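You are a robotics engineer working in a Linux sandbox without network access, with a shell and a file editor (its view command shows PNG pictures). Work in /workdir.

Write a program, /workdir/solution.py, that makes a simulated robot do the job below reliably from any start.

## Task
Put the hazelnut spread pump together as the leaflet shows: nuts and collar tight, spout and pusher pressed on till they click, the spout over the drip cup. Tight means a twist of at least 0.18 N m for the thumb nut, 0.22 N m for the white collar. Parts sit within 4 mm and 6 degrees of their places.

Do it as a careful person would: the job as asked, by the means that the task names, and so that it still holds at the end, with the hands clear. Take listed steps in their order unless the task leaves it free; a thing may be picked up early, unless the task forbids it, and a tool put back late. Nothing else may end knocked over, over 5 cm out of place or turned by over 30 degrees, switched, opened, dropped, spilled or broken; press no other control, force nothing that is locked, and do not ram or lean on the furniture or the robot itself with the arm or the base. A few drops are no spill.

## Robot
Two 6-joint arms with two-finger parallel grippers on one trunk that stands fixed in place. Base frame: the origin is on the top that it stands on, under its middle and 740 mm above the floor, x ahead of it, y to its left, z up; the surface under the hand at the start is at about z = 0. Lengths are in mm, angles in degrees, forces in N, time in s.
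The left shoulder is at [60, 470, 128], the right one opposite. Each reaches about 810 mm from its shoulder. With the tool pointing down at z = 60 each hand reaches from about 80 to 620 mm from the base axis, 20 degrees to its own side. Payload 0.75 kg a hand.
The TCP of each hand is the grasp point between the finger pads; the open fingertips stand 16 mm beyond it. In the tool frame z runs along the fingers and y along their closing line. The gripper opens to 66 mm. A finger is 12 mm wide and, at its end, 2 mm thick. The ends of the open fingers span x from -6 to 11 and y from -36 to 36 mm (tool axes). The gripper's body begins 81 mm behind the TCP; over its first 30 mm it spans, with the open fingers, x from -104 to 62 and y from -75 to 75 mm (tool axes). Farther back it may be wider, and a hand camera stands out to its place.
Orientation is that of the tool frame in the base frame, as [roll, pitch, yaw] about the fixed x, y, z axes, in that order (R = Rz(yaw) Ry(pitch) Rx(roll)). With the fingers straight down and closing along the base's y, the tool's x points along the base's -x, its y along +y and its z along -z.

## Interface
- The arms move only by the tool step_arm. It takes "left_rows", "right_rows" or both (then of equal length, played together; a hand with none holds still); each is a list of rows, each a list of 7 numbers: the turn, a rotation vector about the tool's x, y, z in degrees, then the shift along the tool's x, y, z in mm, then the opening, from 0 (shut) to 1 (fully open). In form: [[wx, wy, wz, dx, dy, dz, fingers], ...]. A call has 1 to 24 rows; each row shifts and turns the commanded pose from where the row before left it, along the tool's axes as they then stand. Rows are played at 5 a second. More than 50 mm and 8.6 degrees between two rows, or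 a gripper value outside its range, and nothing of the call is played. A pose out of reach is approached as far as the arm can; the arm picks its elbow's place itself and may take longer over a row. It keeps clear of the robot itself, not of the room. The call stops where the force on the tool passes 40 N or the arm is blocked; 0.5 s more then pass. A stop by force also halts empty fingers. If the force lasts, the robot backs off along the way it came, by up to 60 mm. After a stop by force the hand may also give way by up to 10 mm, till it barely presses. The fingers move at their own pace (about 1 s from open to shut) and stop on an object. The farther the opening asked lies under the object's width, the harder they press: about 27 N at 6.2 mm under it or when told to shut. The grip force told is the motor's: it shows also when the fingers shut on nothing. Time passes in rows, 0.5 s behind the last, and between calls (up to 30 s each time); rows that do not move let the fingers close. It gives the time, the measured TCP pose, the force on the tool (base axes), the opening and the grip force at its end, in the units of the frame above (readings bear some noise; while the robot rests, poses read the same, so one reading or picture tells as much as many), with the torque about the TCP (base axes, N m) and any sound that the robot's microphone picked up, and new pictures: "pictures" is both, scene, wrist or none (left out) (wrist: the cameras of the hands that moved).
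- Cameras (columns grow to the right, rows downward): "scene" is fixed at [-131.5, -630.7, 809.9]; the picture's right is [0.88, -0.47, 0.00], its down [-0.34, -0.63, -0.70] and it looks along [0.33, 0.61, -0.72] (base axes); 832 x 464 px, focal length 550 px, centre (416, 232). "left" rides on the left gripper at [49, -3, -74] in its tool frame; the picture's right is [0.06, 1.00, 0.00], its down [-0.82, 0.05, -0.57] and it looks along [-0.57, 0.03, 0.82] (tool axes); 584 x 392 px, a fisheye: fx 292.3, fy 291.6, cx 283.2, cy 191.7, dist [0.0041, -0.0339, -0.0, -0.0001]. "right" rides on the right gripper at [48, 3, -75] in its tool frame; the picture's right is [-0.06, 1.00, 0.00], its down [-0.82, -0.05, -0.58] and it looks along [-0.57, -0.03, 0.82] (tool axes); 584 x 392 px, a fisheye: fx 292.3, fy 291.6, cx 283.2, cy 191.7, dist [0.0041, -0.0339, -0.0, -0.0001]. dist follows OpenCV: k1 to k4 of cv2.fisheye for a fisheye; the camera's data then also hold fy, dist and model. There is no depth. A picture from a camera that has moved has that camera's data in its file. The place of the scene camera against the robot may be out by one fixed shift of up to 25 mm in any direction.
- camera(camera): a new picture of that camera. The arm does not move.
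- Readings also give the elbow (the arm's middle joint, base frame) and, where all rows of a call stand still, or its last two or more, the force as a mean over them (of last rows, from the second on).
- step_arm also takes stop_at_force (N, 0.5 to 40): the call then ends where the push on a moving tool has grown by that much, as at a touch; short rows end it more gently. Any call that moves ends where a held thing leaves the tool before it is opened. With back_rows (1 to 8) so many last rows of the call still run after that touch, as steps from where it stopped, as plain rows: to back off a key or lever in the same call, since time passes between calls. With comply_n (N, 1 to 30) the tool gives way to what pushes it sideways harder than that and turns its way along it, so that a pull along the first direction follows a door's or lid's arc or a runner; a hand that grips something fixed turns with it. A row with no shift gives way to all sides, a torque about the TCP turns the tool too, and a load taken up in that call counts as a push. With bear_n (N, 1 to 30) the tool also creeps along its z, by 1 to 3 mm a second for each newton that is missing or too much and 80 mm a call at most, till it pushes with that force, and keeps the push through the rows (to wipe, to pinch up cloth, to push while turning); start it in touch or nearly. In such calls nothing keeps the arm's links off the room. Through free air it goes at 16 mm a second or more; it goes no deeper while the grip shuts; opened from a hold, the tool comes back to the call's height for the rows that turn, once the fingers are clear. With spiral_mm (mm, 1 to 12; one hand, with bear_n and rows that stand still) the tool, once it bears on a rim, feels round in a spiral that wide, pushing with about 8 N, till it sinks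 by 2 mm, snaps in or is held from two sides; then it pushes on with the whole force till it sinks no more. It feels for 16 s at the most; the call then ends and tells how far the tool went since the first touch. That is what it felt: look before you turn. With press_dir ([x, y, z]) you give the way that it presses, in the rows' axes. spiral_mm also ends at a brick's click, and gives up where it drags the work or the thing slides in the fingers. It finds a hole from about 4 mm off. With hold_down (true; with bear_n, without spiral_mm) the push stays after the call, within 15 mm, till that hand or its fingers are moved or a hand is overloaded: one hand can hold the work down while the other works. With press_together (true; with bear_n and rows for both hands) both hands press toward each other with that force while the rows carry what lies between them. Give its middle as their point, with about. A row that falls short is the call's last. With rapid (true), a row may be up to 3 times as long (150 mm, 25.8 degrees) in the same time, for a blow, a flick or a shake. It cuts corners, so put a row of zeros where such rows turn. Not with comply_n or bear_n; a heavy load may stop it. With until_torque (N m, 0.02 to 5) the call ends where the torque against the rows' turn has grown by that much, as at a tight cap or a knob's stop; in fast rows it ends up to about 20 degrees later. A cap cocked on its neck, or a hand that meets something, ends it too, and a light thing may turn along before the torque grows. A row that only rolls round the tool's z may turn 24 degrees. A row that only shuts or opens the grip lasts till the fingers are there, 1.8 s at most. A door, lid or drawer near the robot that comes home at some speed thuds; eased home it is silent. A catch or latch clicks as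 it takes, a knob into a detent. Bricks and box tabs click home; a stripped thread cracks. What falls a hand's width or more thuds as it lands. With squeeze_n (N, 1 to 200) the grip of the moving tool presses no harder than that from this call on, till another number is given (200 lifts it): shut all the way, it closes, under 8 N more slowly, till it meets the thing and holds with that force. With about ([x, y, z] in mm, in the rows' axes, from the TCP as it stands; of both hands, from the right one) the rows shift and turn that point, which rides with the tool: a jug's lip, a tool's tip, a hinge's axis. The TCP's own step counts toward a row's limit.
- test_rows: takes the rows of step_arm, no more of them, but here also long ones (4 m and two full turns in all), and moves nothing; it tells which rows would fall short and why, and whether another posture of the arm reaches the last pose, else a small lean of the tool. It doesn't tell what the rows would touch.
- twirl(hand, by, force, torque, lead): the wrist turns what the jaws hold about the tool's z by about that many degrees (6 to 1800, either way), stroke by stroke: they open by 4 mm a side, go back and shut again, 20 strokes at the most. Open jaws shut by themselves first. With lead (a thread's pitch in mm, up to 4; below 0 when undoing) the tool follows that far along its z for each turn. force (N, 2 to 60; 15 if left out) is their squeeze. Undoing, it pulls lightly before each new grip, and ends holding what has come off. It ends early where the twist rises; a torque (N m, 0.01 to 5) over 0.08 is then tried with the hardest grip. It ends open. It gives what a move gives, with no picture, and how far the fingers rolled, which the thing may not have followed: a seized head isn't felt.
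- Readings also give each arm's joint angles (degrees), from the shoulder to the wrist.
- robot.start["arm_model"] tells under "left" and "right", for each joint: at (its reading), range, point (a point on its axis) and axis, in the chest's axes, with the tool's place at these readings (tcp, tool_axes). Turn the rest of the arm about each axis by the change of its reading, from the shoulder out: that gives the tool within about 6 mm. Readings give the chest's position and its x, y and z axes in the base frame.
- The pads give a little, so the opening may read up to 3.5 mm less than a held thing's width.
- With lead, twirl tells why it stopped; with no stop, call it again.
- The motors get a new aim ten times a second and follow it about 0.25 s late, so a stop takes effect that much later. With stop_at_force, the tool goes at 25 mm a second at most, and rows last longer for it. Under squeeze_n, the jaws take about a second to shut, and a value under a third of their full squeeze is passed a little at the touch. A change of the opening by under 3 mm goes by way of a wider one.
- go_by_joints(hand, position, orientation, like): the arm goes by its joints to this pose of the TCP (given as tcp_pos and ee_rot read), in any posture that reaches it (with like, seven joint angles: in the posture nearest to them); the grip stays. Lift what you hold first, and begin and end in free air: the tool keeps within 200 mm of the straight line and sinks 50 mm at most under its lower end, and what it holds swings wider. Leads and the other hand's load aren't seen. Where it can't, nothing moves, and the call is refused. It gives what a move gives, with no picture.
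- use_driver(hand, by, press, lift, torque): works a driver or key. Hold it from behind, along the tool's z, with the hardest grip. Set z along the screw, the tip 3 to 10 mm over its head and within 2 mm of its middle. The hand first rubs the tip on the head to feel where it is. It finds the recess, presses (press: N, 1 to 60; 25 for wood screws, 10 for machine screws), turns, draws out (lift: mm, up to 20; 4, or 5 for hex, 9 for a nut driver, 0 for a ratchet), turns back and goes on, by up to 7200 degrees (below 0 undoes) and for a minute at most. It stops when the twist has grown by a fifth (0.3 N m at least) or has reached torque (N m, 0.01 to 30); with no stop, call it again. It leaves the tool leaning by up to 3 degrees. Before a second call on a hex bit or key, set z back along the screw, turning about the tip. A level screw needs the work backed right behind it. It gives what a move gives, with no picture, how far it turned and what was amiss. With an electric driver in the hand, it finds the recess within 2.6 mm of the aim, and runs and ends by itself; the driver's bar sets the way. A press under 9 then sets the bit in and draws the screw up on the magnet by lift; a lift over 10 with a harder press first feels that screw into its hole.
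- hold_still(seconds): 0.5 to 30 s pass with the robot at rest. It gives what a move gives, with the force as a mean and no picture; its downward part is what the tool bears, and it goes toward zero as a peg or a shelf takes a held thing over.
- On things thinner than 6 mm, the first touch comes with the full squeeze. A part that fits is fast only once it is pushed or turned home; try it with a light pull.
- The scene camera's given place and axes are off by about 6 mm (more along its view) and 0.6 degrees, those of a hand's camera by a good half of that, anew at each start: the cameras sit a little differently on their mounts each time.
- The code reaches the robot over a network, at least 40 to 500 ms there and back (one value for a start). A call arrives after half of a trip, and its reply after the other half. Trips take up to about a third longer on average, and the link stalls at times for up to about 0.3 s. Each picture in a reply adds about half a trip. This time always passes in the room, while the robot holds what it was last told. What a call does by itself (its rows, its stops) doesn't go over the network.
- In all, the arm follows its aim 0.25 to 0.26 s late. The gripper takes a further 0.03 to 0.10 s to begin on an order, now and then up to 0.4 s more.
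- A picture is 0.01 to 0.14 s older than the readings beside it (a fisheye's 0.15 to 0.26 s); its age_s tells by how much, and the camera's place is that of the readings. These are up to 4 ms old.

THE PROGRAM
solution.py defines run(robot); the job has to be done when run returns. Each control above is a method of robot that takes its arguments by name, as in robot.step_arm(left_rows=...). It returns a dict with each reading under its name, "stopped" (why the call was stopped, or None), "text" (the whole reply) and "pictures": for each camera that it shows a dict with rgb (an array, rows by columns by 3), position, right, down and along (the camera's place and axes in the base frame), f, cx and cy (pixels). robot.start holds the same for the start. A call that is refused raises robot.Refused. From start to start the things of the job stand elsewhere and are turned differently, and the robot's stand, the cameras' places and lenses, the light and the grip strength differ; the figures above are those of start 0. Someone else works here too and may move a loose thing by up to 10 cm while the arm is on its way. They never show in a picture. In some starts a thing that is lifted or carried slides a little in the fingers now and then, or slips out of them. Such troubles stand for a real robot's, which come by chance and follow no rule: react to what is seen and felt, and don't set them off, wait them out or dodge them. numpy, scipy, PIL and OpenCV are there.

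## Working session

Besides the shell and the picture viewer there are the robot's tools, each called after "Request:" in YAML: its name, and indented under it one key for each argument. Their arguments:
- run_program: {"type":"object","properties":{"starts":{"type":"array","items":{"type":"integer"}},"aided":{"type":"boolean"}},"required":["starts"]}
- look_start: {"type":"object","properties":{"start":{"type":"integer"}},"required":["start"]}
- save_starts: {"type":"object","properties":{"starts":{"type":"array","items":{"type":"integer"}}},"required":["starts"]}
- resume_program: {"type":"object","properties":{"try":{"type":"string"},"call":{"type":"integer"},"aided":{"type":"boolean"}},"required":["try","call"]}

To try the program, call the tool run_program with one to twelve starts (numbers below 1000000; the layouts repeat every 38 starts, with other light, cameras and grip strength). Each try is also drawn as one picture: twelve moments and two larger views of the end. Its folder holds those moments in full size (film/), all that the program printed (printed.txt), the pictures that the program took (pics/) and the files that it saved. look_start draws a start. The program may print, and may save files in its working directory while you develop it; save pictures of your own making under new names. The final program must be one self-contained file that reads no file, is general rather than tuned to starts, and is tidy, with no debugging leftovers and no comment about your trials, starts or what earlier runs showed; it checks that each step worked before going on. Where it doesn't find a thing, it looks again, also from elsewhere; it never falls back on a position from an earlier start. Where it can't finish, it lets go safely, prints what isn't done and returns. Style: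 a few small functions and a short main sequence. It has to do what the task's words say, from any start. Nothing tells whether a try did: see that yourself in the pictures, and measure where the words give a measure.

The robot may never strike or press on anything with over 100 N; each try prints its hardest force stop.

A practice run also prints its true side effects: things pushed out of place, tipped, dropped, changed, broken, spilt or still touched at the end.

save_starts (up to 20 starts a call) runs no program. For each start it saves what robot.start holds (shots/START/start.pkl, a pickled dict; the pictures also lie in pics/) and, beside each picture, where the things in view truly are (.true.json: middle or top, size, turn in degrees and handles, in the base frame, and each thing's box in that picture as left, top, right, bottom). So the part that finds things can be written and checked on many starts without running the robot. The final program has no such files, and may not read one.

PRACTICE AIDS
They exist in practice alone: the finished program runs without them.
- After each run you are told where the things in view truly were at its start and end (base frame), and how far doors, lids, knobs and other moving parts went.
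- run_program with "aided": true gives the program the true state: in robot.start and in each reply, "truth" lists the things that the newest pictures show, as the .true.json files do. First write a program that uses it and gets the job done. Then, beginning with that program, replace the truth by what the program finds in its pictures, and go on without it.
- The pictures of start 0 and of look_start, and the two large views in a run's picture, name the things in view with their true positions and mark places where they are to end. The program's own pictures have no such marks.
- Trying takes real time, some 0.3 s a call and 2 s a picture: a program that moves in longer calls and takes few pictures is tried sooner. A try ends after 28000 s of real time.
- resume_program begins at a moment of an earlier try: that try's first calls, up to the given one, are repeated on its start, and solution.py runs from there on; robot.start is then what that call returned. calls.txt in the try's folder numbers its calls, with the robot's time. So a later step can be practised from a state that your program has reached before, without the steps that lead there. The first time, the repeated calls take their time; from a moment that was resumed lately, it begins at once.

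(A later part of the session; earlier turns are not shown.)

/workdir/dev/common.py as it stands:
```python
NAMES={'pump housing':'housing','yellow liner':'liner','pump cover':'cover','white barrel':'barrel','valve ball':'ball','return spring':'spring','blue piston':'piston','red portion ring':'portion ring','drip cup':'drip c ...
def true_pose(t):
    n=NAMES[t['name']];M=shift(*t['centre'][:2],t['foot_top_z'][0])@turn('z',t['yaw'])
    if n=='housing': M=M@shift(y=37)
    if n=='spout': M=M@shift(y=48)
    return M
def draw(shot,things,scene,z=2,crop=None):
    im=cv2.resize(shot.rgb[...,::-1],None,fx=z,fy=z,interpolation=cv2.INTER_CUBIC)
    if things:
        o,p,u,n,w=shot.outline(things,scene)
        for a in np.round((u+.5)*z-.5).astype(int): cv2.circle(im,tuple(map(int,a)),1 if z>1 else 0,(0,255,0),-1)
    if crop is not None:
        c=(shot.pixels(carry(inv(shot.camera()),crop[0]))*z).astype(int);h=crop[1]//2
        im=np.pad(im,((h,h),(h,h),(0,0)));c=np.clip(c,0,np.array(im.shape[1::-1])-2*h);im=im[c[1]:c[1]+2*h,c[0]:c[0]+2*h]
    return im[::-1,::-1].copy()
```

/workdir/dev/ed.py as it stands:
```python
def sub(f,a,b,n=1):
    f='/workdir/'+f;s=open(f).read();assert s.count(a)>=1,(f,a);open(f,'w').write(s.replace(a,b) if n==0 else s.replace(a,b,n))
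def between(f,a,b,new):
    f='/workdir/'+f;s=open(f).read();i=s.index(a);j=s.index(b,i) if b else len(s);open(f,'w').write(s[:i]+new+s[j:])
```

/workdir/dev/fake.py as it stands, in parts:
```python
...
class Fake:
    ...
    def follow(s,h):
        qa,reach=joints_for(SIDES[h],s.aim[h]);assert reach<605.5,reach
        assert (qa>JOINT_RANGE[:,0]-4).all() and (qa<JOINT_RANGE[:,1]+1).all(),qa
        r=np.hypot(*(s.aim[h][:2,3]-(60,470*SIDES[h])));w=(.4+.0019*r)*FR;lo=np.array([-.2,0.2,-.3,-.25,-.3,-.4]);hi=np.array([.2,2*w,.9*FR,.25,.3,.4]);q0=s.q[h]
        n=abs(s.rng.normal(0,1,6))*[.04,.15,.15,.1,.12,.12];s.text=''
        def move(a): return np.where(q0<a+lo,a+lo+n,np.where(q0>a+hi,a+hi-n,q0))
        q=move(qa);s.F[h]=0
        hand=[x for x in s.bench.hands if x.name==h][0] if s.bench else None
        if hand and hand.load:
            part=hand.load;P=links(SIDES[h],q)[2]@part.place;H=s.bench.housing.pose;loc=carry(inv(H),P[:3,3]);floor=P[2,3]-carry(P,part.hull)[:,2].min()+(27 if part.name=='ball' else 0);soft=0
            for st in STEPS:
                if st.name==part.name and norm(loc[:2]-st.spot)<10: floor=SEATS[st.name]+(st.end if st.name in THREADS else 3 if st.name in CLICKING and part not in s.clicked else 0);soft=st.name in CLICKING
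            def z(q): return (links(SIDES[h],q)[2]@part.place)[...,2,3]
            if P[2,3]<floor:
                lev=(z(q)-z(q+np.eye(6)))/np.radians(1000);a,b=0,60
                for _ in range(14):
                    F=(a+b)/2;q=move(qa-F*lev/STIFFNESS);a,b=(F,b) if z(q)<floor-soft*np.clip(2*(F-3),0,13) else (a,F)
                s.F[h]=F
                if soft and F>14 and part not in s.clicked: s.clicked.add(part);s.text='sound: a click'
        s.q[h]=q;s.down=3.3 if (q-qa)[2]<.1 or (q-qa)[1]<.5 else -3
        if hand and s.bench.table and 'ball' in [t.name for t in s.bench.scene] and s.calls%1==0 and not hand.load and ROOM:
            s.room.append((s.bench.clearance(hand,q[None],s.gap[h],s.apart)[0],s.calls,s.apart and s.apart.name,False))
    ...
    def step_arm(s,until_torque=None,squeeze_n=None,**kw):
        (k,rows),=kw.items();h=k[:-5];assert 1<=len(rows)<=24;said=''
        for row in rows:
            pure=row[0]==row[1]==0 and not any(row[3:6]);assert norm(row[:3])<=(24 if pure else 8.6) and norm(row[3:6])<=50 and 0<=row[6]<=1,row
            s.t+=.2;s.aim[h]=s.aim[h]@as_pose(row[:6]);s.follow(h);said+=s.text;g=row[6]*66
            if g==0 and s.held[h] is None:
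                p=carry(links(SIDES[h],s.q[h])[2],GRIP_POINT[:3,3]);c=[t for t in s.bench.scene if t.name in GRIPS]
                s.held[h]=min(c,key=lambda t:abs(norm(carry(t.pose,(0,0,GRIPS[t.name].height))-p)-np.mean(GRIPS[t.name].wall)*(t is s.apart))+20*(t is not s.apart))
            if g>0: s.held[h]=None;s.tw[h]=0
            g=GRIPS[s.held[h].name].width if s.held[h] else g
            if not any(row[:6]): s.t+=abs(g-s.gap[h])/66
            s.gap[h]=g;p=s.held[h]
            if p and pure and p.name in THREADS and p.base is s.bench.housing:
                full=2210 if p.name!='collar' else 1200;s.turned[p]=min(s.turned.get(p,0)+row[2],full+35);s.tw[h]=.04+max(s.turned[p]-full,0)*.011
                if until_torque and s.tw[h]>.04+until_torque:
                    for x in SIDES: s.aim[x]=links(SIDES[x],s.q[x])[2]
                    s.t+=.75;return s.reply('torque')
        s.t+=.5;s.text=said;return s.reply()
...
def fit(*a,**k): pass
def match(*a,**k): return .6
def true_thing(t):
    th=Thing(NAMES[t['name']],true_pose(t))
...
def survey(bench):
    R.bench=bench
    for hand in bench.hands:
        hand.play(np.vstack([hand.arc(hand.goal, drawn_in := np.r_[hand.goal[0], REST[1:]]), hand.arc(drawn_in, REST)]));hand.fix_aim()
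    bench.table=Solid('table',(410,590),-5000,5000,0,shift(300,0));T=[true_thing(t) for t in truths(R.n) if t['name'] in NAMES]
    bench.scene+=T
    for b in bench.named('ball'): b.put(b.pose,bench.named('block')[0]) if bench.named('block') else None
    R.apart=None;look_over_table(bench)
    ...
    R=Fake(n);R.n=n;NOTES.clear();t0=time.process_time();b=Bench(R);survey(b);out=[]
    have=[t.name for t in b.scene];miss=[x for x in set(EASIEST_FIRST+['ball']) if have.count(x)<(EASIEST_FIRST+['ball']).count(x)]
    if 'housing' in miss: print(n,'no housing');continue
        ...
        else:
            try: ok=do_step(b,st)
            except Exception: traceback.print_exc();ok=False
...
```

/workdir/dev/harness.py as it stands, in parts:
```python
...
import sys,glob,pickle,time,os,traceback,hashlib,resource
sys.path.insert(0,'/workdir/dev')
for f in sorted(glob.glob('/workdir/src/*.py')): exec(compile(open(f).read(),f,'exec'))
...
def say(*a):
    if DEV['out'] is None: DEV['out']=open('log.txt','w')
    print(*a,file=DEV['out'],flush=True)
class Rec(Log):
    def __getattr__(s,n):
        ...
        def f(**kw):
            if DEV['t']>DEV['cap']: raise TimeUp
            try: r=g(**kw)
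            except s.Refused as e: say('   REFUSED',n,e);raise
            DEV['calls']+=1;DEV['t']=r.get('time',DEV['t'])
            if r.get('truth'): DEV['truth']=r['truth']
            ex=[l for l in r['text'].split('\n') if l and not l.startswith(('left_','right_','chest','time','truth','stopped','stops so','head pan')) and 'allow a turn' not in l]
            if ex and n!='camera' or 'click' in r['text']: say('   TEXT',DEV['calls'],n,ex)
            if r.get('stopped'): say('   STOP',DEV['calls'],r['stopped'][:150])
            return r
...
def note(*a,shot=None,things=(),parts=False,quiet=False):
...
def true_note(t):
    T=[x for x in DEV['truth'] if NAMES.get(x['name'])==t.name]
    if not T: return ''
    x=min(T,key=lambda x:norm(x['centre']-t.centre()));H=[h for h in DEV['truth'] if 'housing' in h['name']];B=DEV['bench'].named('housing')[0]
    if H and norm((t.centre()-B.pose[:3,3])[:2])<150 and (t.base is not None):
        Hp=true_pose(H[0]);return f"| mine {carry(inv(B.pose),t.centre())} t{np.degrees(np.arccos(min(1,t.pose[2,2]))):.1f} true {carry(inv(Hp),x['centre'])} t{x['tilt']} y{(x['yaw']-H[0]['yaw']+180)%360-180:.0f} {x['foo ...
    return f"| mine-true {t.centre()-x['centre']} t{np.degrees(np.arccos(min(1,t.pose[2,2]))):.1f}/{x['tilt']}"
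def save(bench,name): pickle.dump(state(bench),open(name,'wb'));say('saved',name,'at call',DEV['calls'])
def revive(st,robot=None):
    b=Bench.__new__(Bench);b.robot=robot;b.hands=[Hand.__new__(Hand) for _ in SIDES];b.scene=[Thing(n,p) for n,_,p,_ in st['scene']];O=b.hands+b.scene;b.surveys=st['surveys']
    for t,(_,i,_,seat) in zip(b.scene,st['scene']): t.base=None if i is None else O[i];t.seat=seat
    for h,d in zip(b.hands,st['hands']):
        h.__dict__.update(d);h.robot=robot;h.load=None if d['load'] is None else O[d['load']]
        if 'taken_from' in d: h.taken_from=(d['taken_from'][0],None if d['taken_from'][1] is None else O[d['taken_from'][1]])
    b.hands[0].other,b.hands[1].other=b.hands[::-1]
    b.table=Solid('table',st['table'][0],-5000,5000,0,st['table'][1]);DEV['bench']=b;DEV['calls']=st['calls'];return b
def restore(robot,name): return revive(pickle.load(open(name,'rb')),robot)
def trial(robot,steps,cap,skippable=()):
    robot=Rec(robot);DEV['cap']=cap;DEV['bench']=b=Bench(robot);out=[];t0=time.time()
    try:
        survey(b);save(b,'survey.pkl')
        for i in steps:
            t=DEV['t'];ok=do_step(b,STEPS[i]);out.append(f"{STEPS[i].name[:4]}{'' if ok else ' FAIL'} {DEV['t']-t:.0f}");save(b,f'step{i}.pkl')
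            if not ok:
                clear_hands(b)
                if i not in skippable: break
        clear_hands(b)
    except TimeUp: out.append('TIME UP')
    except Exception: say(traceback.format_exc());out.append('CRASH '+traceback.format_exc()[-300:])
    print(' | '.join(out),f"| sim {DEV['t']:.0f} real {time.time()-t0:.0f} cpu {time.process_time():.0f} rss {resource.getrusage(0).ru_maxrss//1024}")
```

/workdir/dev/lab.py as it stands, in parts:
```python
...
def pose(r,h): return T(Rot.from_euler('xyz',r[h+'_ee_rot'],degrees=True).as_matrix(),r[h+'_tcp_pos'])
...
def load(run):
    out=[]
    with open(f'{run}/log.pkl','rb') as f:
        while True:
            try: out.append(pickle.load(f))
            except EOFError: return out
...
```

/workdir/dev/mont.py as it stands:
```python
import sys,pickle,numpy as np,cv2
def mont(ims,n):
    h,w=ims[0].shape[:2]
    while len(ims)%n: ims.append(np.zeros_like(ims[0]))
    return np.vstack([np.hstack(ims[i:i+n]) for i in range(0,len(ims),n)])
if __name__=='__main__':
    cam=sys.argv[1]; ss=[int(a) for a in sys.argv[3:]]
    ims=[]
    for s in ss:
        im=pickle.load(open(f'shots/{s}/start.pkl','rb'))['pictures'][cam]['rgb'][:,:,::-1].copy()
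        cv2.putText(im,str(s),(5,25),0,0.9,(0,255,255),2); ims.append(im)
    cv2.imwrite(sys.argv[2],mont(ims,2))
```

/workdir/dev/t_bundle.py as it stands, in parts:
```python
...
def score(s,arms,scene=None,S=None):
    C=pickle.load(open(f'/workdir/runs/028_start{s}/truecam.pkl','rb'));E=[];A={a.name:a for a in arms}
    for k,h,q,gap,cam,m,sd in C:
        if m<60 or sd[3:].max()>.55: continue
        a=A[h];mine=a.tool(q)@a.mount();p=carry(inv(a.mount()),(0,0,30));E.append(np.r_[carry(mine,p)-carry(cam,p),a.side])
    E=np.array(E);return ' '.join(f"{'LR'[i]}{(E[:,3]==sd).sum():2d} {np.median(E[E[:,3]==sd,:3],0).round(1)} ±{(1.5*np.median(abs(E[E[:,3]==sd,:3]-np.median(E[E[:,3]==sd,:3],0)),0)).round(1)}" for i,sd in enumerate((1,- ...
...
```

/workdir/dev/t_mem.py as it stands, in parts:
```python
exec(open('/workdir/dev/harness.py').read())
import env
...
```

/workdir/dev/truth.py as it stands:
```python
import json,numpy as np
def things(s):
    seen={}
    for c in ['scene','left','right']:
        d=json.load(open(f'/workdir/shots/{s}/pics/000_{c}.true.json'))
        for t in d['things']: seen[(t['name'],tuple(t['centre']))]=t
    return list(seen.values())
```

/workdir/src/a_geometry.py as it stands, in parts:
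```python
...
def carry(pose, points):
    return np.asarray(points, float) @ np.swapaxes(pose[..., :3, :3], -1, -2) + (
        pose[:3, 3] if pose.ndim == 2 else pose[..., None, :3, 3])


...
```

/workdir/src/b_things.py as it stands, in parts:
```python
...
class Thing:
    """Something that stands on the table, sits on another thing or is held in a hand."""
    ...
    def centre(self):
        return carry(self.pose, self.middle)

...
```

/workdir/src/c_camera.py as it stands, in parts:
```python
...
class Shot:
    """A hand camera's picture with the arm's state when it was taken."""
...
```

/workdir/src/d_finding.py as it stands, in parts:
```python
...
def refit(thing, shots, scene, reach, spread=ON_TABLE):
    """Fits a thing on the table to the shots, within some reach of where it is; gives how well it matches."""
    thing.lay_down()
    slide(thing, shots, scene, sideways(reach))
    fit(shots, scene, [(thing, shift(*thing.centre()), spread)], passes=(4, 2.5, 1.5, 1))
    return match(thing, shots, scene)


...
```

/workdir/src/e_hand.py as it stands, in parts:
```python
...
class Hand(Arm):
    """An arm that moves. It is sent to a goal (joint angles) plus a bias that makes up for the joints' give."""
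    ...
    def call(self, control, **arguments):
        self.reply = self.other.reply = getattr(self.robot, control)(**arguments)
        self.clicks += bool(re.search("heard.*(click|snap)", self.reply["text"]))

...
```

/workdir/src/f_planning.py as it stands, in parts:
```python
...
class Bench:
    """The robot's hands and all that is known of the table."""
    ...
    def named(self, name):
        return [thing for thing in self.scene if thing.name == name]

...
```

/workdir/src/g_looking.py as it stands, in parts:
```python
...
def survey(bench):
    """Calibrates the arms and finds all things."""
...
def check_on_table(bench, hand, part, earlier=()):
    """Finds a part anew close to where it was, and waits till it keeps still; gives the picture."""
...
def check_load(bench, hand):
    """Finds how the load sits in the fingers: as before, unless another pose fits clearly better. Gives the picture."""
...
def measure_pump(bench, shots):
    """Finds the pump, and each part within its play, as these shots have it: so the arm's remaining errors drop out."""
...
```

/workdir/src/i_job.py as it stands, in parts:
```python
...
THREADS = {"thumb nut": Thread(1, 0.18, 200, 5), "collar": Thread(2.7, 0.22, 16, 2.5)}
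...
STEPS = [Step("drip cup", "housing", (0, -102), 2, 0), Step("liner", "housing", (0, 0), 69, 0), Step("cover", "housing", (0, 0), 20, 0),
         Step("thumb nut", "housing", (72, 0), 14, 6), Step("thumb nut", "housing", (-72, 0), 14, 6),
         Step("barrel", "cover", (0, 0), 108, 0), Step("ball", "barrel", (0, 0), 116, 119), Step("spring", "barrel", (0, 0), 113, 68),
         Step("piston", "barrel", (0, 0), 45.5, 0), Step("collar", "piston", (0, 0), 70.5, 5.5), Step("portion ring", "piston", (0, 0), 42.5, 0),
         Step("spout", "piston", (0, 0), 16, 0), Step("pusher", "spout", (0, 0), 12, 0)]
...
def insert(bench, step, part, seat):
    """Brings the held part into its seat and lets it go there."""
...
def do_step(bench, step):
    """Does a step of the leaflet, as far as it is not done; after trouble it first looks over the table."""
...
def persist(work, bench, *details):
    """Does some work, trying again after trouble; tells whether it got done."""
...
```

```bash
cd /workdir; cat > /tmp/e.py <<'E'
import sys;sys.path.insert(0,'/workdir/dev')
from ed import *
sub('src/i_job.py','(0, 0), 70.5, 5.5)','(0, 0), 49.5, 5.5)')
between('dev/harness.py','def trial(',None,'''def trial(robot,steps,cap,skippable=(),bench=None):
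    robot=Rec(robot);DEV['cap']=cap;out=[];t0=time.time()
    if bench: b=restore(robot,bench)
    else: DEV['bench']=b=Bench(robot)
    try:
        if not bench:
            assert persist(survey,b);save(b,'survey.pkl')
        for i in steps:
            t=DEV['t'];ok=persist(do_step,b,STEPS[i]);out.append(f"{STEPS[i].name[:4]}{'' if ok else ' FAIL'} {DEV['t']-t:.0f}");save(b,f'step{i}.pkl')
            if not ok:
                persist(clear_hands,b)
                if i not in skippable: break
        persist(clear_hands,b)
    except TimeUp: out.append('TIME UP')
    except Exception: say(traceback.format_exc());out.append('CRASH '+traceback.format_exc()[-300:])
    print(' | '.join(out),f"| sim {DEV['t']:.0f} real {time.time()-t0:.0f} cpu {time.process_time():.0f} rss {resource.getrusage(0).ru_maxrss//1024}")
''')
sub('dev/harness.py',"b.surveys=st['surveys']","b.surveys=st['surveys'];b.troubled=False")
sub('dev/harness.py',"B=DEV['bench'].named('housing')[0]","B=DEV['bench'].housing")
sub('dev/harness.py',"'stops so','head pan'))","'stops so','head pan')) and 'stops so far' not in l")
sub('dev/fake.py',"s.text='sound: a click'","s.text='heard: snap'")
sub('dev/fake.py',"full=2210 if p.name!='collar' else 1200;s.turned[p]=min(s.turned.get(p,0)+row[2],full+35);s.tw[h]=.04+max(s.turned[p]-full,0)*.011","full=2210 if p.name!='collar' else 735;s.turned[p]=min(s.turned.get(p,0)+row[2],full+35);s.tw[h]=.09+max(s.turned[p]-full,0)*(.015 if p.name!='collar' else .1)")
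sub('dev/fake.py',"if p and pure and p.name in THREADS","if p and p.name in THREADS")
sub('dev/fake.py',"s.tw[h]>.04+until_torque","s.tw[h]>.09+until_torque")
sub('dev/fake.py',"def match(*a,**k): return .6","def match(*a,**k): return .6\ndef refit(*a,**k): return .6")
sub('dev/fake.py',"bench.scene+=T","bench.scene=[Thing('stand',np.eye(4))]+T")
sub('dev/fake.py',"set(EASIEST_FIRST+['ball']) if have.count(x)<(EASIEST_FIRST+['ball']).count(x)","set(LARGE+SMALL+['ball']) if have.count(x)<(LARGE+SMALL+['ball']).count(x)")
sub('dev/fake.py',"ok=do_step(b,st)","ok=persist(do_step,b,st)")
E
python3 /tmp/e.py; cd dev; export OMP_NUM_THREADS=1; (python3 fake.py 0,4 & python3 fake.py 15,19; wait) 2>&1 | cut -c1-600
```

```text
15 T 1308 calls 682 pics 143 cpu 26 settle 2.8/6 room [] | drip 1.9l0 52s | line 1.1l0 67s | cove 0.8l0 58s | thum 0.9l8 sl-150:150/0 174s | thum 1.0l0 sl-150:150/0 172s | barr 5.7r48 79s | ball 5.6r40 50s | spri 2.1l24 68s | pist 1.3l24 63s | coll 1.0l0 sl-150:150/0 123s | port 5.2r40 69s | spou 1.6l8 FERRY 141s | push 6.2r48 80s
0 T 1307 calls 686 pics 139 cpu 26 settle 3.1/6 room [] | drip 2.0l8 56s | line 1.4l0 60s | cove 1.4l16 62s | thum 3.0l24 sr-150:150/0 184s | thum 0.8l0 sl-150:150/0 181s | barr 1.7l24 72s | ball 3.3r24 54s | spri 3.6r32 66s | pist 2.3l32 74s | coll 4.0r32 sl-150:150/0 154s | port 3.4r24 71s | spou 3.8r32 81s | push 3.9r32 77s
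4 T 1258 calls 659 pics 139 cpu 36 settle 2.9/6 room [] | drip 2.0l0 60s | line 2.2l16 65s | cove 3.5l24 71s | thum 4.1l32 sr-150:150/0 181s | thum 0.9l8 sl-150:150/0 185s | barr 1.9r24 74s | ball 2.5r16 47s | spri 3.2r24 69s | pist 1.4r24 56s | coll 12.1r60 sr-150:150/3 135s | port 2.0r16 62s | spou 2.6r24 80s | push 2.5r24 61s
19 T 1262 calls 667 pics 139 cpu 37 settle 3.2/6 room [] | drip 1.7l0 60s | line 1.2l0 62s | cove 1.1l0 67s | thum 0.8l0 sl-150:150/0 170s | thum 1.0l8 sl-150:150/0 177s | barr 1.0r16 77s | ball 1.8r0 47s | spri 19.2r90 63s | pist 0.7r8 66s | coll 1.1r0 sl-150:150/0 144s | port 1.6r8 68s | spou 1.4r8 67s | push 1.0r8 84s
```

```bash
cd /workdir/dev; export OMP_NUM_THREADS=1; (timeout 560 python3 fake.py 1,2,3,5,6,7,8,9,10,11,12,13,14,16,17,18,20 > /tmp/f1.txt 2>&1 & timeout 560 python3 fake.py 21:38 > /tmp/f2.txt 2>&1; wait); cat /tmp/f1.txt /tmp/f2.txt | python3 -c "
import sys,re
for l in sys.stdin:
    p=l.strip().split(' | ')
    if len(p)<3: print(l.strip()[:200]);continue
    print(p[0][:12],'|',' | '.join(x for x in p[1:] if 'FAIL' in x or 'FERRY' in x or ' -' in x or (m:=re.search(r' ([\d.]+)[lr]',x)) and float(m[1])>5 or re.search(r'/[1-9]\d',x)))
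"
```

```text
1 T 1290 cal | barr 5.3r48 72s | ball 5.8r40 52s | coll 5.1r40 sl-150:150/0 141s | port 5.7r40 75s | spou 6.2r48 90s | push 5.3l48 77s
2 T 1320 cal | 
3 T 1231 cal | port 5.9r40 75s
5 T 1287 cal | 
6 T 1302 cal | thum 5.2l40 sr-150:150/0 184s | port 6.0r40 68s | spou 2.6r24 FERRY 130s
7 T 1311 cal | drip 5.4r16 FERRY 104s
8 T 1317 cal | spou 1.9r24 FERRY 118s
9 T 1285 cal | port 14.6r-40 80s
10 T 1512 ca | thum 3.2l32 sl-40:40/24 293s | ball 8.3r48 61s | coll 1.9l24 sl-150:150/12 133s | port 2.5l24 FERRY 112s | spou 4.0l32 FERRY 141s
11 T 1269 ca | 
12 T 1246 ca | spou 6.6r40 89s
13 T 1268 ca | 
14 T 1267 ca | thum 5.1l32 sl-150:150/0 197s
16 T 1257 ca | 
17 T 1310 ca | thum 5.5l40 sr-150:150/0 192s
18 T 1277 ca | port 5.2r40 70s
20 T 1302 ca | thum 5.2l40 sl-150:150/0 197s
21 T 1270 ca | drip 5.1l24 67s
22 T 1248 ca | 
23 T 1293 ca | drip 2.0r8 FERRY 100s
24 T 1263 ca | barr 5.2r40 84s | port 5.3r40 74s | spou 6.4r40 97s
25 T 1359 ca | thum 4.1l32 sr-60:60/18 245s
26 T 1271 ca | 
27 T 1245 ca | thum 7.0l40 sl-150:150/0 186s | port 5.4r48 70s
28 T 1247 ca | cove 5.1l40 65s | thum 2.6r24 sr-150:150/15 179s
29 T 1430 ca | thum 2.9l24 sl-40:40/21 292s | ball 8.4r48 62s | spri 9.3r60 61s | pist 8.1r60 66s | port 2.2l16 FERRY 117s | spou 7.5l48 81s
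30 T 1288 ca | 
31 T 1291 ca | 
32 T 1294 ca | 
33 T 1236 ca | 
34 T 1256 ca | thum 7.1l40 sl-150:150/0 191s | port 9.2r48 65s
35 T 1253 ca | 
36 T 1180 ca | thum 5.3l40 sl-150:150/0 186s | spri -
37 T 1265 ca | pist 18.6r90 76s
```

```bash
cd /workdir/dev; cat lab.py | head -50; cat > t_survey.py <<'E'
from env import *
import env
from t_bundle import score
class Replay:
    class Refused(Exception): pass
    def __init__(s,run):
        f=run+'/svy.pkl'
        if not os.path.exists(f): pickle.dump(load(run)[:75],open(f,'wb'))
        s.L=pickle.load(open(f,'rb'));s.start=s.L[0][2];s.k=0;s.last=s.start;s.T={}
    def __getattr__(s,n):
        def f(**kw):
            if n!='camera':
                while s.k+1<len(s.L) and s.L[s.k+1][0]!='camera': s.k+=1;s.last=s.L[s.k][2]
                return s.last
            s.k+=1;assert s.L[s.k][0]=='camera';r=s.L[s.k][2]
            for t in r.get('truth',[]): s.T[(t['name'],tuple(np.round(np.array(t['centre'])/8)))]=t
            return r
        return f
Hand.play=lambda self,path,still=2: still==3 and self.call('step_arm')
Hand.fix_aim=lambda self: None
M={}
def nt(*a,**k):
    if a[0]=='found': M[id(k['things'][0])]=a[2]
env.note=nt
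pre=sys.argv[1]
for s in sys.argv[2:]:
    R=Replay(f'/workdir/runs/{pre}_start{s}');b=Bench(R);t0=time.process_time();survey(b);out=[]
    for t in b.scene[1:]:
        T=[x for x in R.T.values() if NAMES.get(x['name'])==t.name]
        if not T: out.append(t.name[:4]+' ?');continue
        x=min(T,key=lambda x:norm(x['centre']-t.centre()));d=t.centre()-x['centre']
        if t.name!='housing' and t.name!='leaflet' and (norm(d[:2])>6 or M.get(id(t),1)<.3 or (t.pose[2,2]<.5)!=(x['tilt']>45)): out.append(f"{t.name[:4]} m{M.get(id(t),1):.2f} {d.round(0)} t{x['tilt']:.0f}/{np.degrees(np.arccos(t.pose[2,2])):.0f}")
    print(s,f'{time.process_time()-t0:.0f}s',score(s,b.hands) if pre=='028' else '',' | '.join(out),flush=True)
E
ls ../runs | grep 028; export OMP_NUM_THREADS=1; (timeout 500 python3 t_survey.py 028 0 2 4 6 8 10 > /tmp/f1.txt 2>&1 & timeout 500 python3 t_survey.py 028 15 19 25 27 29 37 > /tmp/f2.txt 2>&1; wait); cat /tmp/f1.txt /tmp/f2.txt | cut -c1-400
```

```text
"""Scratch helpers for probes (not part of the final program)."""
import numpy as np, pickle, cv2, time
from scipy.spatial.transform import Rotation as Rot
SIDE={'left':1,'right':-1}
def rv(v): return cv2.Rodrigues(np.radians(np.asarray(v,float)))[0]
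def rx(a): return rv([a,0,0])
def ry(a): return rv([0,a,0])
def rz(a): return rv([0,0,a])
def rotvec(R): return np.degrees(Rot.from_matrix(R).as_rotvec())
def T(R=np.eye(3),p=(0,0,0)):
    M=np.eye(4);M[:3,:3]=R;M[:3,3]=p;return M
inv=np.linalg.inv
L1,L2,L3,BEND=305.94,300.,199.7,11.31
LIM=np.array([[-175,175],[-104,70],[2,178],[-175,175],[-105,126],[-175,175]],float)
def chain(h,q):
    s=SIDE[h];out=[]
    M=T(rz(-s*q[0]),(60,470*s,128));out.append(M)
    M=M@T(ry(q[1]));out.append(M)
    M=M@T(ry(q[2]),(60,0,300));out.append(M)
    M=M@T(rz(-s*q[3]));out.append(M)
    M=M@T(ry(q[4]),(0,0,L2));out.append(M)
    M=M@T(rz(-s*q[5]));out.append(M)
    out.append(M@T(p=(0,0,L3)))
    return out
def fk(h,q): return chain(h,q)[-1]
def ik(h,M):
    s=SIDE[h];w=M[:3,3]-L3*M[:3,2]-(60,470*s,128)
    r=np.hypot(w[0],w[1]);d=np.linalg.norm(w)
    if d>L1+L2-.01 or d<20: return None
    az=np.degrees(np.arctan2(w[1],w[0]))
    a=np.degrees(np.arctan2(r,w[2])-np.arccos((L1**2+d*d-L2**2)/(2*L1*d)))
    e=180-np.degrees(np.arccos((L1**2+L2**2-d*d)/(2*L1*L2)))
    q1,q2=a-BEND,e+BEND
    W=(rz(az)@ry(q1+q2)).T@M[:3,:3]
    return np.array([-s*az,q1,q2,-s*np.degrees(np.arctan2(W[1,2],W[0,2])),np.degrees(np.arccos(W[2,2])),-s*np.degrees(np.arctan2(W[2,1],-W[2,0]))])
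def ok(q): return q is not None and np.all(q>LIM[:,0]+1) and np.all(q<LIM[:,1]-1)
def tool(p,az,tilt,roll=0):
    """fingers lean by tilt toward azimuth az; camera behind."""
    return T(rz(az)@ry(180-tilt)@rz(roll),p)
def pose(r,h): return T(Rot.from_euler('xyz',r[h+'_ee_rot'],degrees=True).as_matrix(),r[h+'_tcp_pos'])
def joints(r,h): return np.delete(np.array(r[h+'_joint angles']),2)
def campose(p): 
    R=np.array([p['right'],p['down'],p['along']]).T
    u,_,v=np.linalg.svd(R)
    return T(u@v,p['position'])
class Log:
    def __init__(s,robot): s.robot=robot;s.start=robot.start;s.Refused=robot.Refused;s.f=open('log.pkl','wb');pickle.dump(('start',{},robot.start),s.f)
    def __getattr__(s,n):
        def f(**kw):
            r=getattr(s.robot,n)(**kw);pickle.dump((n,kw,r),s.f);s.f.flush();return r
028_start0
028_start1
028_start10
028_start15
028_start2
028_start25
028_start29
028_start3
028_start37
028_start4
028_start6
028_start8
0 78s L 4 [ 1.4 -1.  -0. ] ±[0.6 0.1 0.4] spou m0.45 [-1. -8.  0.] t0/0
2 88s R 2 [ 6.1  5.1 -0.5] ±[0.2 0.  0.5] barr m0.51 [ 5.  5. -0.] t0/0 | coll m0.72 [ 6.  4. -0.] t0/0 | port m0.67 [ 6.  4. -0.] t0/0
4 106s L 4 [ 1.2  1.  -0.9] ±[0.1 0.3 0.1] R 1 [ 0.8 -1.1  0.7] ±[0. 0. 0.] thum m0.29 [ 0.  0. -0.] t0/0 | pist m0.29 [ 0. -1. -0.] t0/0
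6 85s L 2 [ 1.4  0.3 -0.1] ±[0.6 0.6 2. ] R 2 [ 0.9  1.2 -0.1] ±[0.4 1.2 1.5] 
8 74s L 2 [0.7 0.6 1.8] ±[0.2 0.1 0.3] spou m0.29 [-6. -4.  0.] t0/0
10 79s L 6 [ 3.3 -0.9  0.5] ±[1.  0.3 0.2] pist m0.27 [ 2.  0. -0.] t0/0
15 76s L 3 [-1.1  1.1 -0.7] ±[0.7 0.7 0.1] port m0.22 [-1.  2. -0.] t0/0
Traceback (most recent call last):
  File "/workdir/dev/t_survey.py", line 27, in <module>
    R=Replay(f'/workdir/runs/{pre}_start{s}');b=Bench(R);t0=time.process_time();survey(b);out=[]
  File "/workdir/dev/t_survey.py", line 8, in __init__
    if not os.path.exists(f): pickle.dump(load(run)[:75],open(f,'wb'))
                                          ~~~~^^^^^
  File "/workdir/dev/lab.py", line 54, in load
    with open(f'{run}/log.pkl','rb') as f:
         ~~~~^^^^^^^^^^^^^^^^^^^^^^^
FileNotFoundError: [Errno 2] No such file or directory: '/workdir/runs/028_start19/log.pkl'
```

```bash
cd /workdir/dev; cat t_parts.py notes.py crops.py; cat t_lag.py | head -30
```

```text
import sys,re,glob,collections,numpy as np
D=collections.defaultdict(list);A=collections.defaultdict(list)
for f in glob.glob(f'/workdir/runs/{sys.argv[1]}*/log.txt'):
    seen=set()
    for l in open(f):
        if '  pump' in l:
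            P=re.findall(r'(\w+):(\d\.\d+)',l);c=collections.Counter()
            for k,v in P:
                c[k]+=1;A[k].append(float(v))
                if (k,c[k]) not in seen: seen.add((k,c[k]));D[k].append(float(v))
            A['pump'].append(float(re.search(r'pump (\S+)',l)[1]))
for k in A: print(k,'first',sorted(D[k]),'all',np.percentile(A[k],[0,5,25,50,100]).round(2))
import sys,cv2,numpy as np,glob
from mont import mont
# notes.py ZOOM RUN:k,k RUN:k ...   (F in front of RUN: whole picture)
z=float(sys.argv[1]);ims=[]
for a in sys.argv[2:]:
    run,ks=a.split(':');full=run[0]=='F';run=run.lstrip('F');run=run.replace('_','_start')
    for k in eval('list(np.r_['+ks.replace('-',':')+'])'):
        im=cv2.imread(f'/workdir/runs/{run}/n{k:03d}.jpg')
        if im is None: continue
        im=cv2.resize(im,(int(600*z*1.33),int(664*z*.81)),interpolation=cv2.INTER_AREA) if full else cv2.resize(im[120:,284:884],None,fx=z,fy=z,interpolation=cv2.INTER_AREA)
        cv2.putText(im,f"{run.split('start')[1]}:{k}",(5,22),0,.7,(0,255,255),2);ims.append(im)
h,w=max(i.shape[0] for i in ims),max(i.shape[1] for i in ims)
ims=[np.pad(i,((0,h-i.shape[0]),(0,w-i.shape[1]),(0,0))) for i in ims]
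cv2.imwrite('/tmp/a.png',mont(ims,min(len(ims),1850//w)))
import sys,cv2,numpy as np,re
from mont import mont
ims=[]
for a in sys.argv[1:]:
    run,ks=a.split(':');run=run.replace('_','_start')
    for k in eval('list(np.r_['+ks+'])'):
        im=cv2.imread(f'/workdir/runs/{run}/n{k:03d}.jpg')[220:560,424:784];im=cv2.resize(im,None,fx=1.25,fy=1.25,interpolation=cv2.INTER_CUBIC);cv2.putText(im,f"{run.split('start')[1]}:{k}",(5,22),0,.7,(0,255,255),2);ims.append(im)
cv2.imwrite('/tmp/a.png',mont(ims,4))
from env import *
import sys
def rd(r,h):
    P=shift(*r[h+'_tcp_pos']);P[:3,:3]=Rotation.from_euler('xyz',r[h+'_ee_rot'],degrees=True).as_matrix();return P
def lags(run,h):
    L=load(run);side=SIDES[h];aim=None;prev=None
    for i,(n,kw,r) in enumerate(L):
        if 'time' not in r: continue
        if aim is None: aim=rd(r,h)
        if n=='go_by_joints' and kw['hand']==h:
            aim=shift(*kw['position']);aim[:3,:3]=Rotation.from_euler('xyz',kw['orientation'],degrees=True).as_matrix()
        elif n=='step_arm':
            for row in kw.get(h+'_rows',[]): aim=aim@as_pose(row[:6])
        if r.get('stopped'): aim=rd(r,h)
        q=joints_for(side,rd(r,h))[0];qa=joints_for(side,aim)[0]
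        yield i,n,kw,r,q,qa,aim
if __name__=='__main__':
    a,b=int(sys.argv[2]),int(sys.argv[3]);h=sys.argv[4];prev=None
    for i,n,kw,r,q,qa,aim in lags('/workdir/runs/'+sys.argv[1],h):
        if a<=i<=b and prev is not None:
            print(i,r[h+'_tcp_pos'][2],'dq',np.round(q-prev,1)[[1,2,4]],'q-aim',q-qa,'dz %.1f'%(r[h+'_tcp_pos'][2]-aim[2,3]),'F',r.get(h+'_mean force',r[h+'_ft_force']))
        prev=q
```

```bash
cd /workdir/dev; cat > t_smoke.py <<'E'
import os;os.makedirs('/tmp/smoke',exist_ok=True);os.chdir('/tmp/smoke')
exec(open('/workdir/dev/harness.py').read())
DEV['out']=sys.stdout
run='/workdir/runs/'+sys.argv[1];L=load(run);f=open(run+'/states.pkl','rb');S=[]
while True:
    try: S.append(pickle.load(f))
    except EOFError: break
Hand.call=lambda *a,**k: None
cnt=collections.Counter()
for st in S:
    tag=st['tag'].strip()
    if tag not in sys.argv[2].split(','): continue
    cnt[tag]+=1
    if cnt[tag]%int(sys.argv[3]): continue
    b=revive(st);DEV['truth']=st['truth'];h=[x for x in b.hands if x.name==st['hand']][0];pic=L[st['call']][2]['pictures'][h.name]
    def look(s): x=Shot(s,pic);x.call=0;return x
    Hand.look=look;t0=time.time()
    try:
        if tag=='load': check_load(b,h)
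        elif tag=='pump': measure_pump(b,[h.look()])
        elif tag=='on table':
            p=min([t for t in b.scene if t.name in GRIPS and t.base is not b.housing],key=lambda t:norm(carry(t.pose,(0,0,GRIPS[t.name].height))-h.pose[:3,3]));check_on_table(b,h,p,[check_on_table(b,h,p)])
    except Trouble as e: print('TROUBLE',e)
E
OMP_NUM_THREADS=1 python3 t_smoke.py 028_start2 "load,pump,on table" 3 2>&1 | sed 's/  */ /g' | cut -c1-220
```

```text
[97 0] <1> load 0.49 0.49 42.6 [-0. -0. -0. 0. -0. 0.] kept [-0. -0. 0. -0. -0. 0.] | mine [ 0.8 0. 117. ] t0.3 true [ 0.6 -0. 119. ] t0 y0 [107.0, 131.0]
[100 0] <2> pump 0.55 [-0. 0. 0. -0. -0. -0.] cove:0.51 | mine [ 0.3 0. 118.5] t0.1 true [ 0.6 -0. 119. ] t0 y0 [107.0, 131.0]
[114 0] <3> on table 0.53 [ 0.3 0.1 -1.4] | mine-true [ 6.4 5.4 -1.4] t0.0/0
[114 0] <4> on table 0.54 [ 0.2 0.1 -0.3] | mine-true [ 6.6 5.5 -1.7] t0.0/0
[155 0] <5> load 0.52 0.52 40.4 [-0. -0. 0. -0. -0. 0.] kept [ 0. -0. -0. -0. -0. 0.] | mine [ 0.4 0.9 84.6] t1.7 true [ 0.7 1. 85. ] t2 y86 [23.0, 146.0]
[158 0] <6> pump 0.64 [ 0. 0. 0. -0. 0. -0.] cove:0.65 barr:0.61 | mine [ 0.2 -0.2 83.9] t0.2 true [ 1.6 -0. 84. ] t0 y86 [23.0, 145.0]
[174 0] <7> on table 0.64 [ 1.3 0. -1.6] | mine-true [ 5.4 5.8 -1.6] t0.0/0
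[174 0] <8> on table 0.64 [ 0.1 0. -0.1] | mine-true [ 5.5 5.8 -1.6] t0.0/0
[194 0] <9> load 0.59 0.61 14.4 [-0. 0. -0. 0. 0. -0.] kept [ 0. -6. -0. 0. -0. 0.2] | mine [ 4. -1.8 156.2] t0.7 true [ 3.6 -0.1 154. ] t5 y-11 [145.0, 163.0]
[197 0] <10> pump 0.65 [-0. -0. 0. 0. 0. 0.] cove:0.63 barr:0.63 ball:0.00 | mine [ 0. -0. 38.] t0.2 true [ 3.6 -0.1 37. ] t5 y-11 [28.0, 46.0]
[246 0] <11> load 0.54 0.49 21.9 [ 0. -0. -0. 0. -0. -0.] kept [ 1.4 8.3 -1. 0.3 -0. 0.3] | mine [ 3. -0.7 130.8] t4.9 true [ 1.6 -2. 133. ] t1 y-41 [98.0, 168.0]
[249 0] <12> pump 0.65 [-0. 0. 0. -0. -0. 0.] cove:0.63 barr:0.62 spri:0.00 ball:0.00 | mine [ 0. -0. 38.] t0.2 true [-0.3 1. 37. ] t13 y-7 [27.0, 47.0]
[263 0] <13> on table 0.65 [ 0. 0. -0.] | mine-true [ 3.9 3.9 -0.3] t0.0/0
[263 0] <14> on table 0.65 [ 0. 0. -0.] | mine-true [ 3.9 3.9 -0.3] t0.0/0
[297 0] <15> load 0.59 0.59 10.3 [-0. -0. 0. -0. -0. -0.] kept [ 0. 0.2 0. -0. 0. 0.1] | mine [ -0.9 0.9 146.4] t0.3 true [ -0.3 1. 145. ] t2 y-106 [99.0, 192.0]
[300 0] <16> pump 0.73 [ 0. 0. 0. -0. 0. -0.] cove:0.72 barr:0.70 pist:0.69 spri:0.00 ball:0.00 | mine [ 0. -0. 38.] t0.1 true [-1.3 2. 37. ] t13 y-7 [27.0, 47.0]
[315 0] <17> on table 0.42 [ 0.5 -1.3 -0.7] | mine-true [ 6.9 3.2 -0.7] t0.0/0
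[315 0] <18> on table 0.48 [ 0.9 0.9 -0.9] | mine-true [ 7.8 4.1 -1.6] t0.0/0
[343 0] <19> load 0.47 0.46 52.8 [ 0. 0. -0. -0. 0. -0.] kept [ 0. 0. -0.1 -0. 0. -0. ] | mine [ -0.8 -0.6 141.5] t0.8 true [ 0.6 -1. 141. ] t1 y-44 [126.0, 156.0]
[346 0] <20> pump 0.58 [ 0. 0. -0. 0. -0. 0.] cove:0.71 barr:0.00 coll:0.50 pist:0.44 spri:0.00 ball:0.00 | mine [ 0. -0. 38.] t0.2 true [ 1.6 -0. 37. ] t13 y-8 [27.0, 47.0]
[393 0] <21> pump 0.5 [ 0. -0. -0. 0. 0. -0.] cove:0.67 barr:0.00 coll:0.32 pist:0.32 spri:0.00 ball:0.00 | mine [ 0. -0. 38.] t0.2 true [-0.4 0. 37. ] t13 y-8 [27.0, 47.0]
[413 0] <22> pump 0.67 [ 0.1 0. -0.1 1.3 0.1 0.7] cove:0.72 barr:0.00 coll:0.69 pist:0.64 spri:0.00 ball:0.00 | mine [ 0. -0. 38.] t0.2 true [-0.4 0. 37. ] t14 y-9 [26.0, 48.0]
[442 0] <23> load 0.51 0.52 22.8 [ 0. 0. -0. 0. -0. -0.] kept [ 0.2 0.9 -0.1 0.3 -0. -0.6] | mine [ -5.2 3.8 155.1] t5.3 true [ 0.6 -0. 157. ] t3 y-154 [149.0, 166.0]
[452 0] <24> pump 0.68 [ 0. -0. -0.1 0.5 -0. 0.1] cove:0.73 barr:0.00 coll:0.72 port:0.58 pist:0.52 spri:0.00 ball:0.00 | mine [ 0. -0. 38.] t0.1 true [-0.4 0. 37. ] t14 y-9 [26.0, 48.0]
[456 0] <25> on table 0.52 [ 0.1 -0. -0.2] | mine-true [6.5 1.8 0.3] t0.0/0
[456 0] <26> on table 0.53 [ 0.1 -0. -0.2] | mine-true [6.5 1.8 0.1] t0.0/0
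```

```bash
cd /workdir; cat > dev/build.py <<'E'
"""build.py OUT: joins the src modules into one file without the development lines."""
import glob,sys,ast
parts=[]
for f in sorted(glob.glob('/workdir/src/*.py')):
    parts.append(''.join(l for l in open(f) if not l.rstrip().endswith('# dev')).strip('\n'))
s='\n\n\n'.join(parts)+'\n';ast.parse(s);assert 'note(' not in s and 'LOG' not in s
open(sys.argv[1],'w').write(s);print(len(s.splitlines()),'lines')
E
python3 dev/build.py /tmp/built.py; python3 -m pyflakes /tmp/built.py 2>&1 | head; cat > solution.py <<'E'
exec(open('/workdir/dev/harness.py').read())
ATTEMPTS=3
def run(robot): trial(robot,range(13),2100,(0,1,3,4,6,7,10))
E
df -h /workdir | tail -1; free -g | head -2
```

```text
1467 lines
python3.13: No module named pyflakes
/dev/vda        252G  4.0G   78G   5% /
               total        used        free      shared  buff/cache   available
Mem:               3           0           3           0           0           3
```

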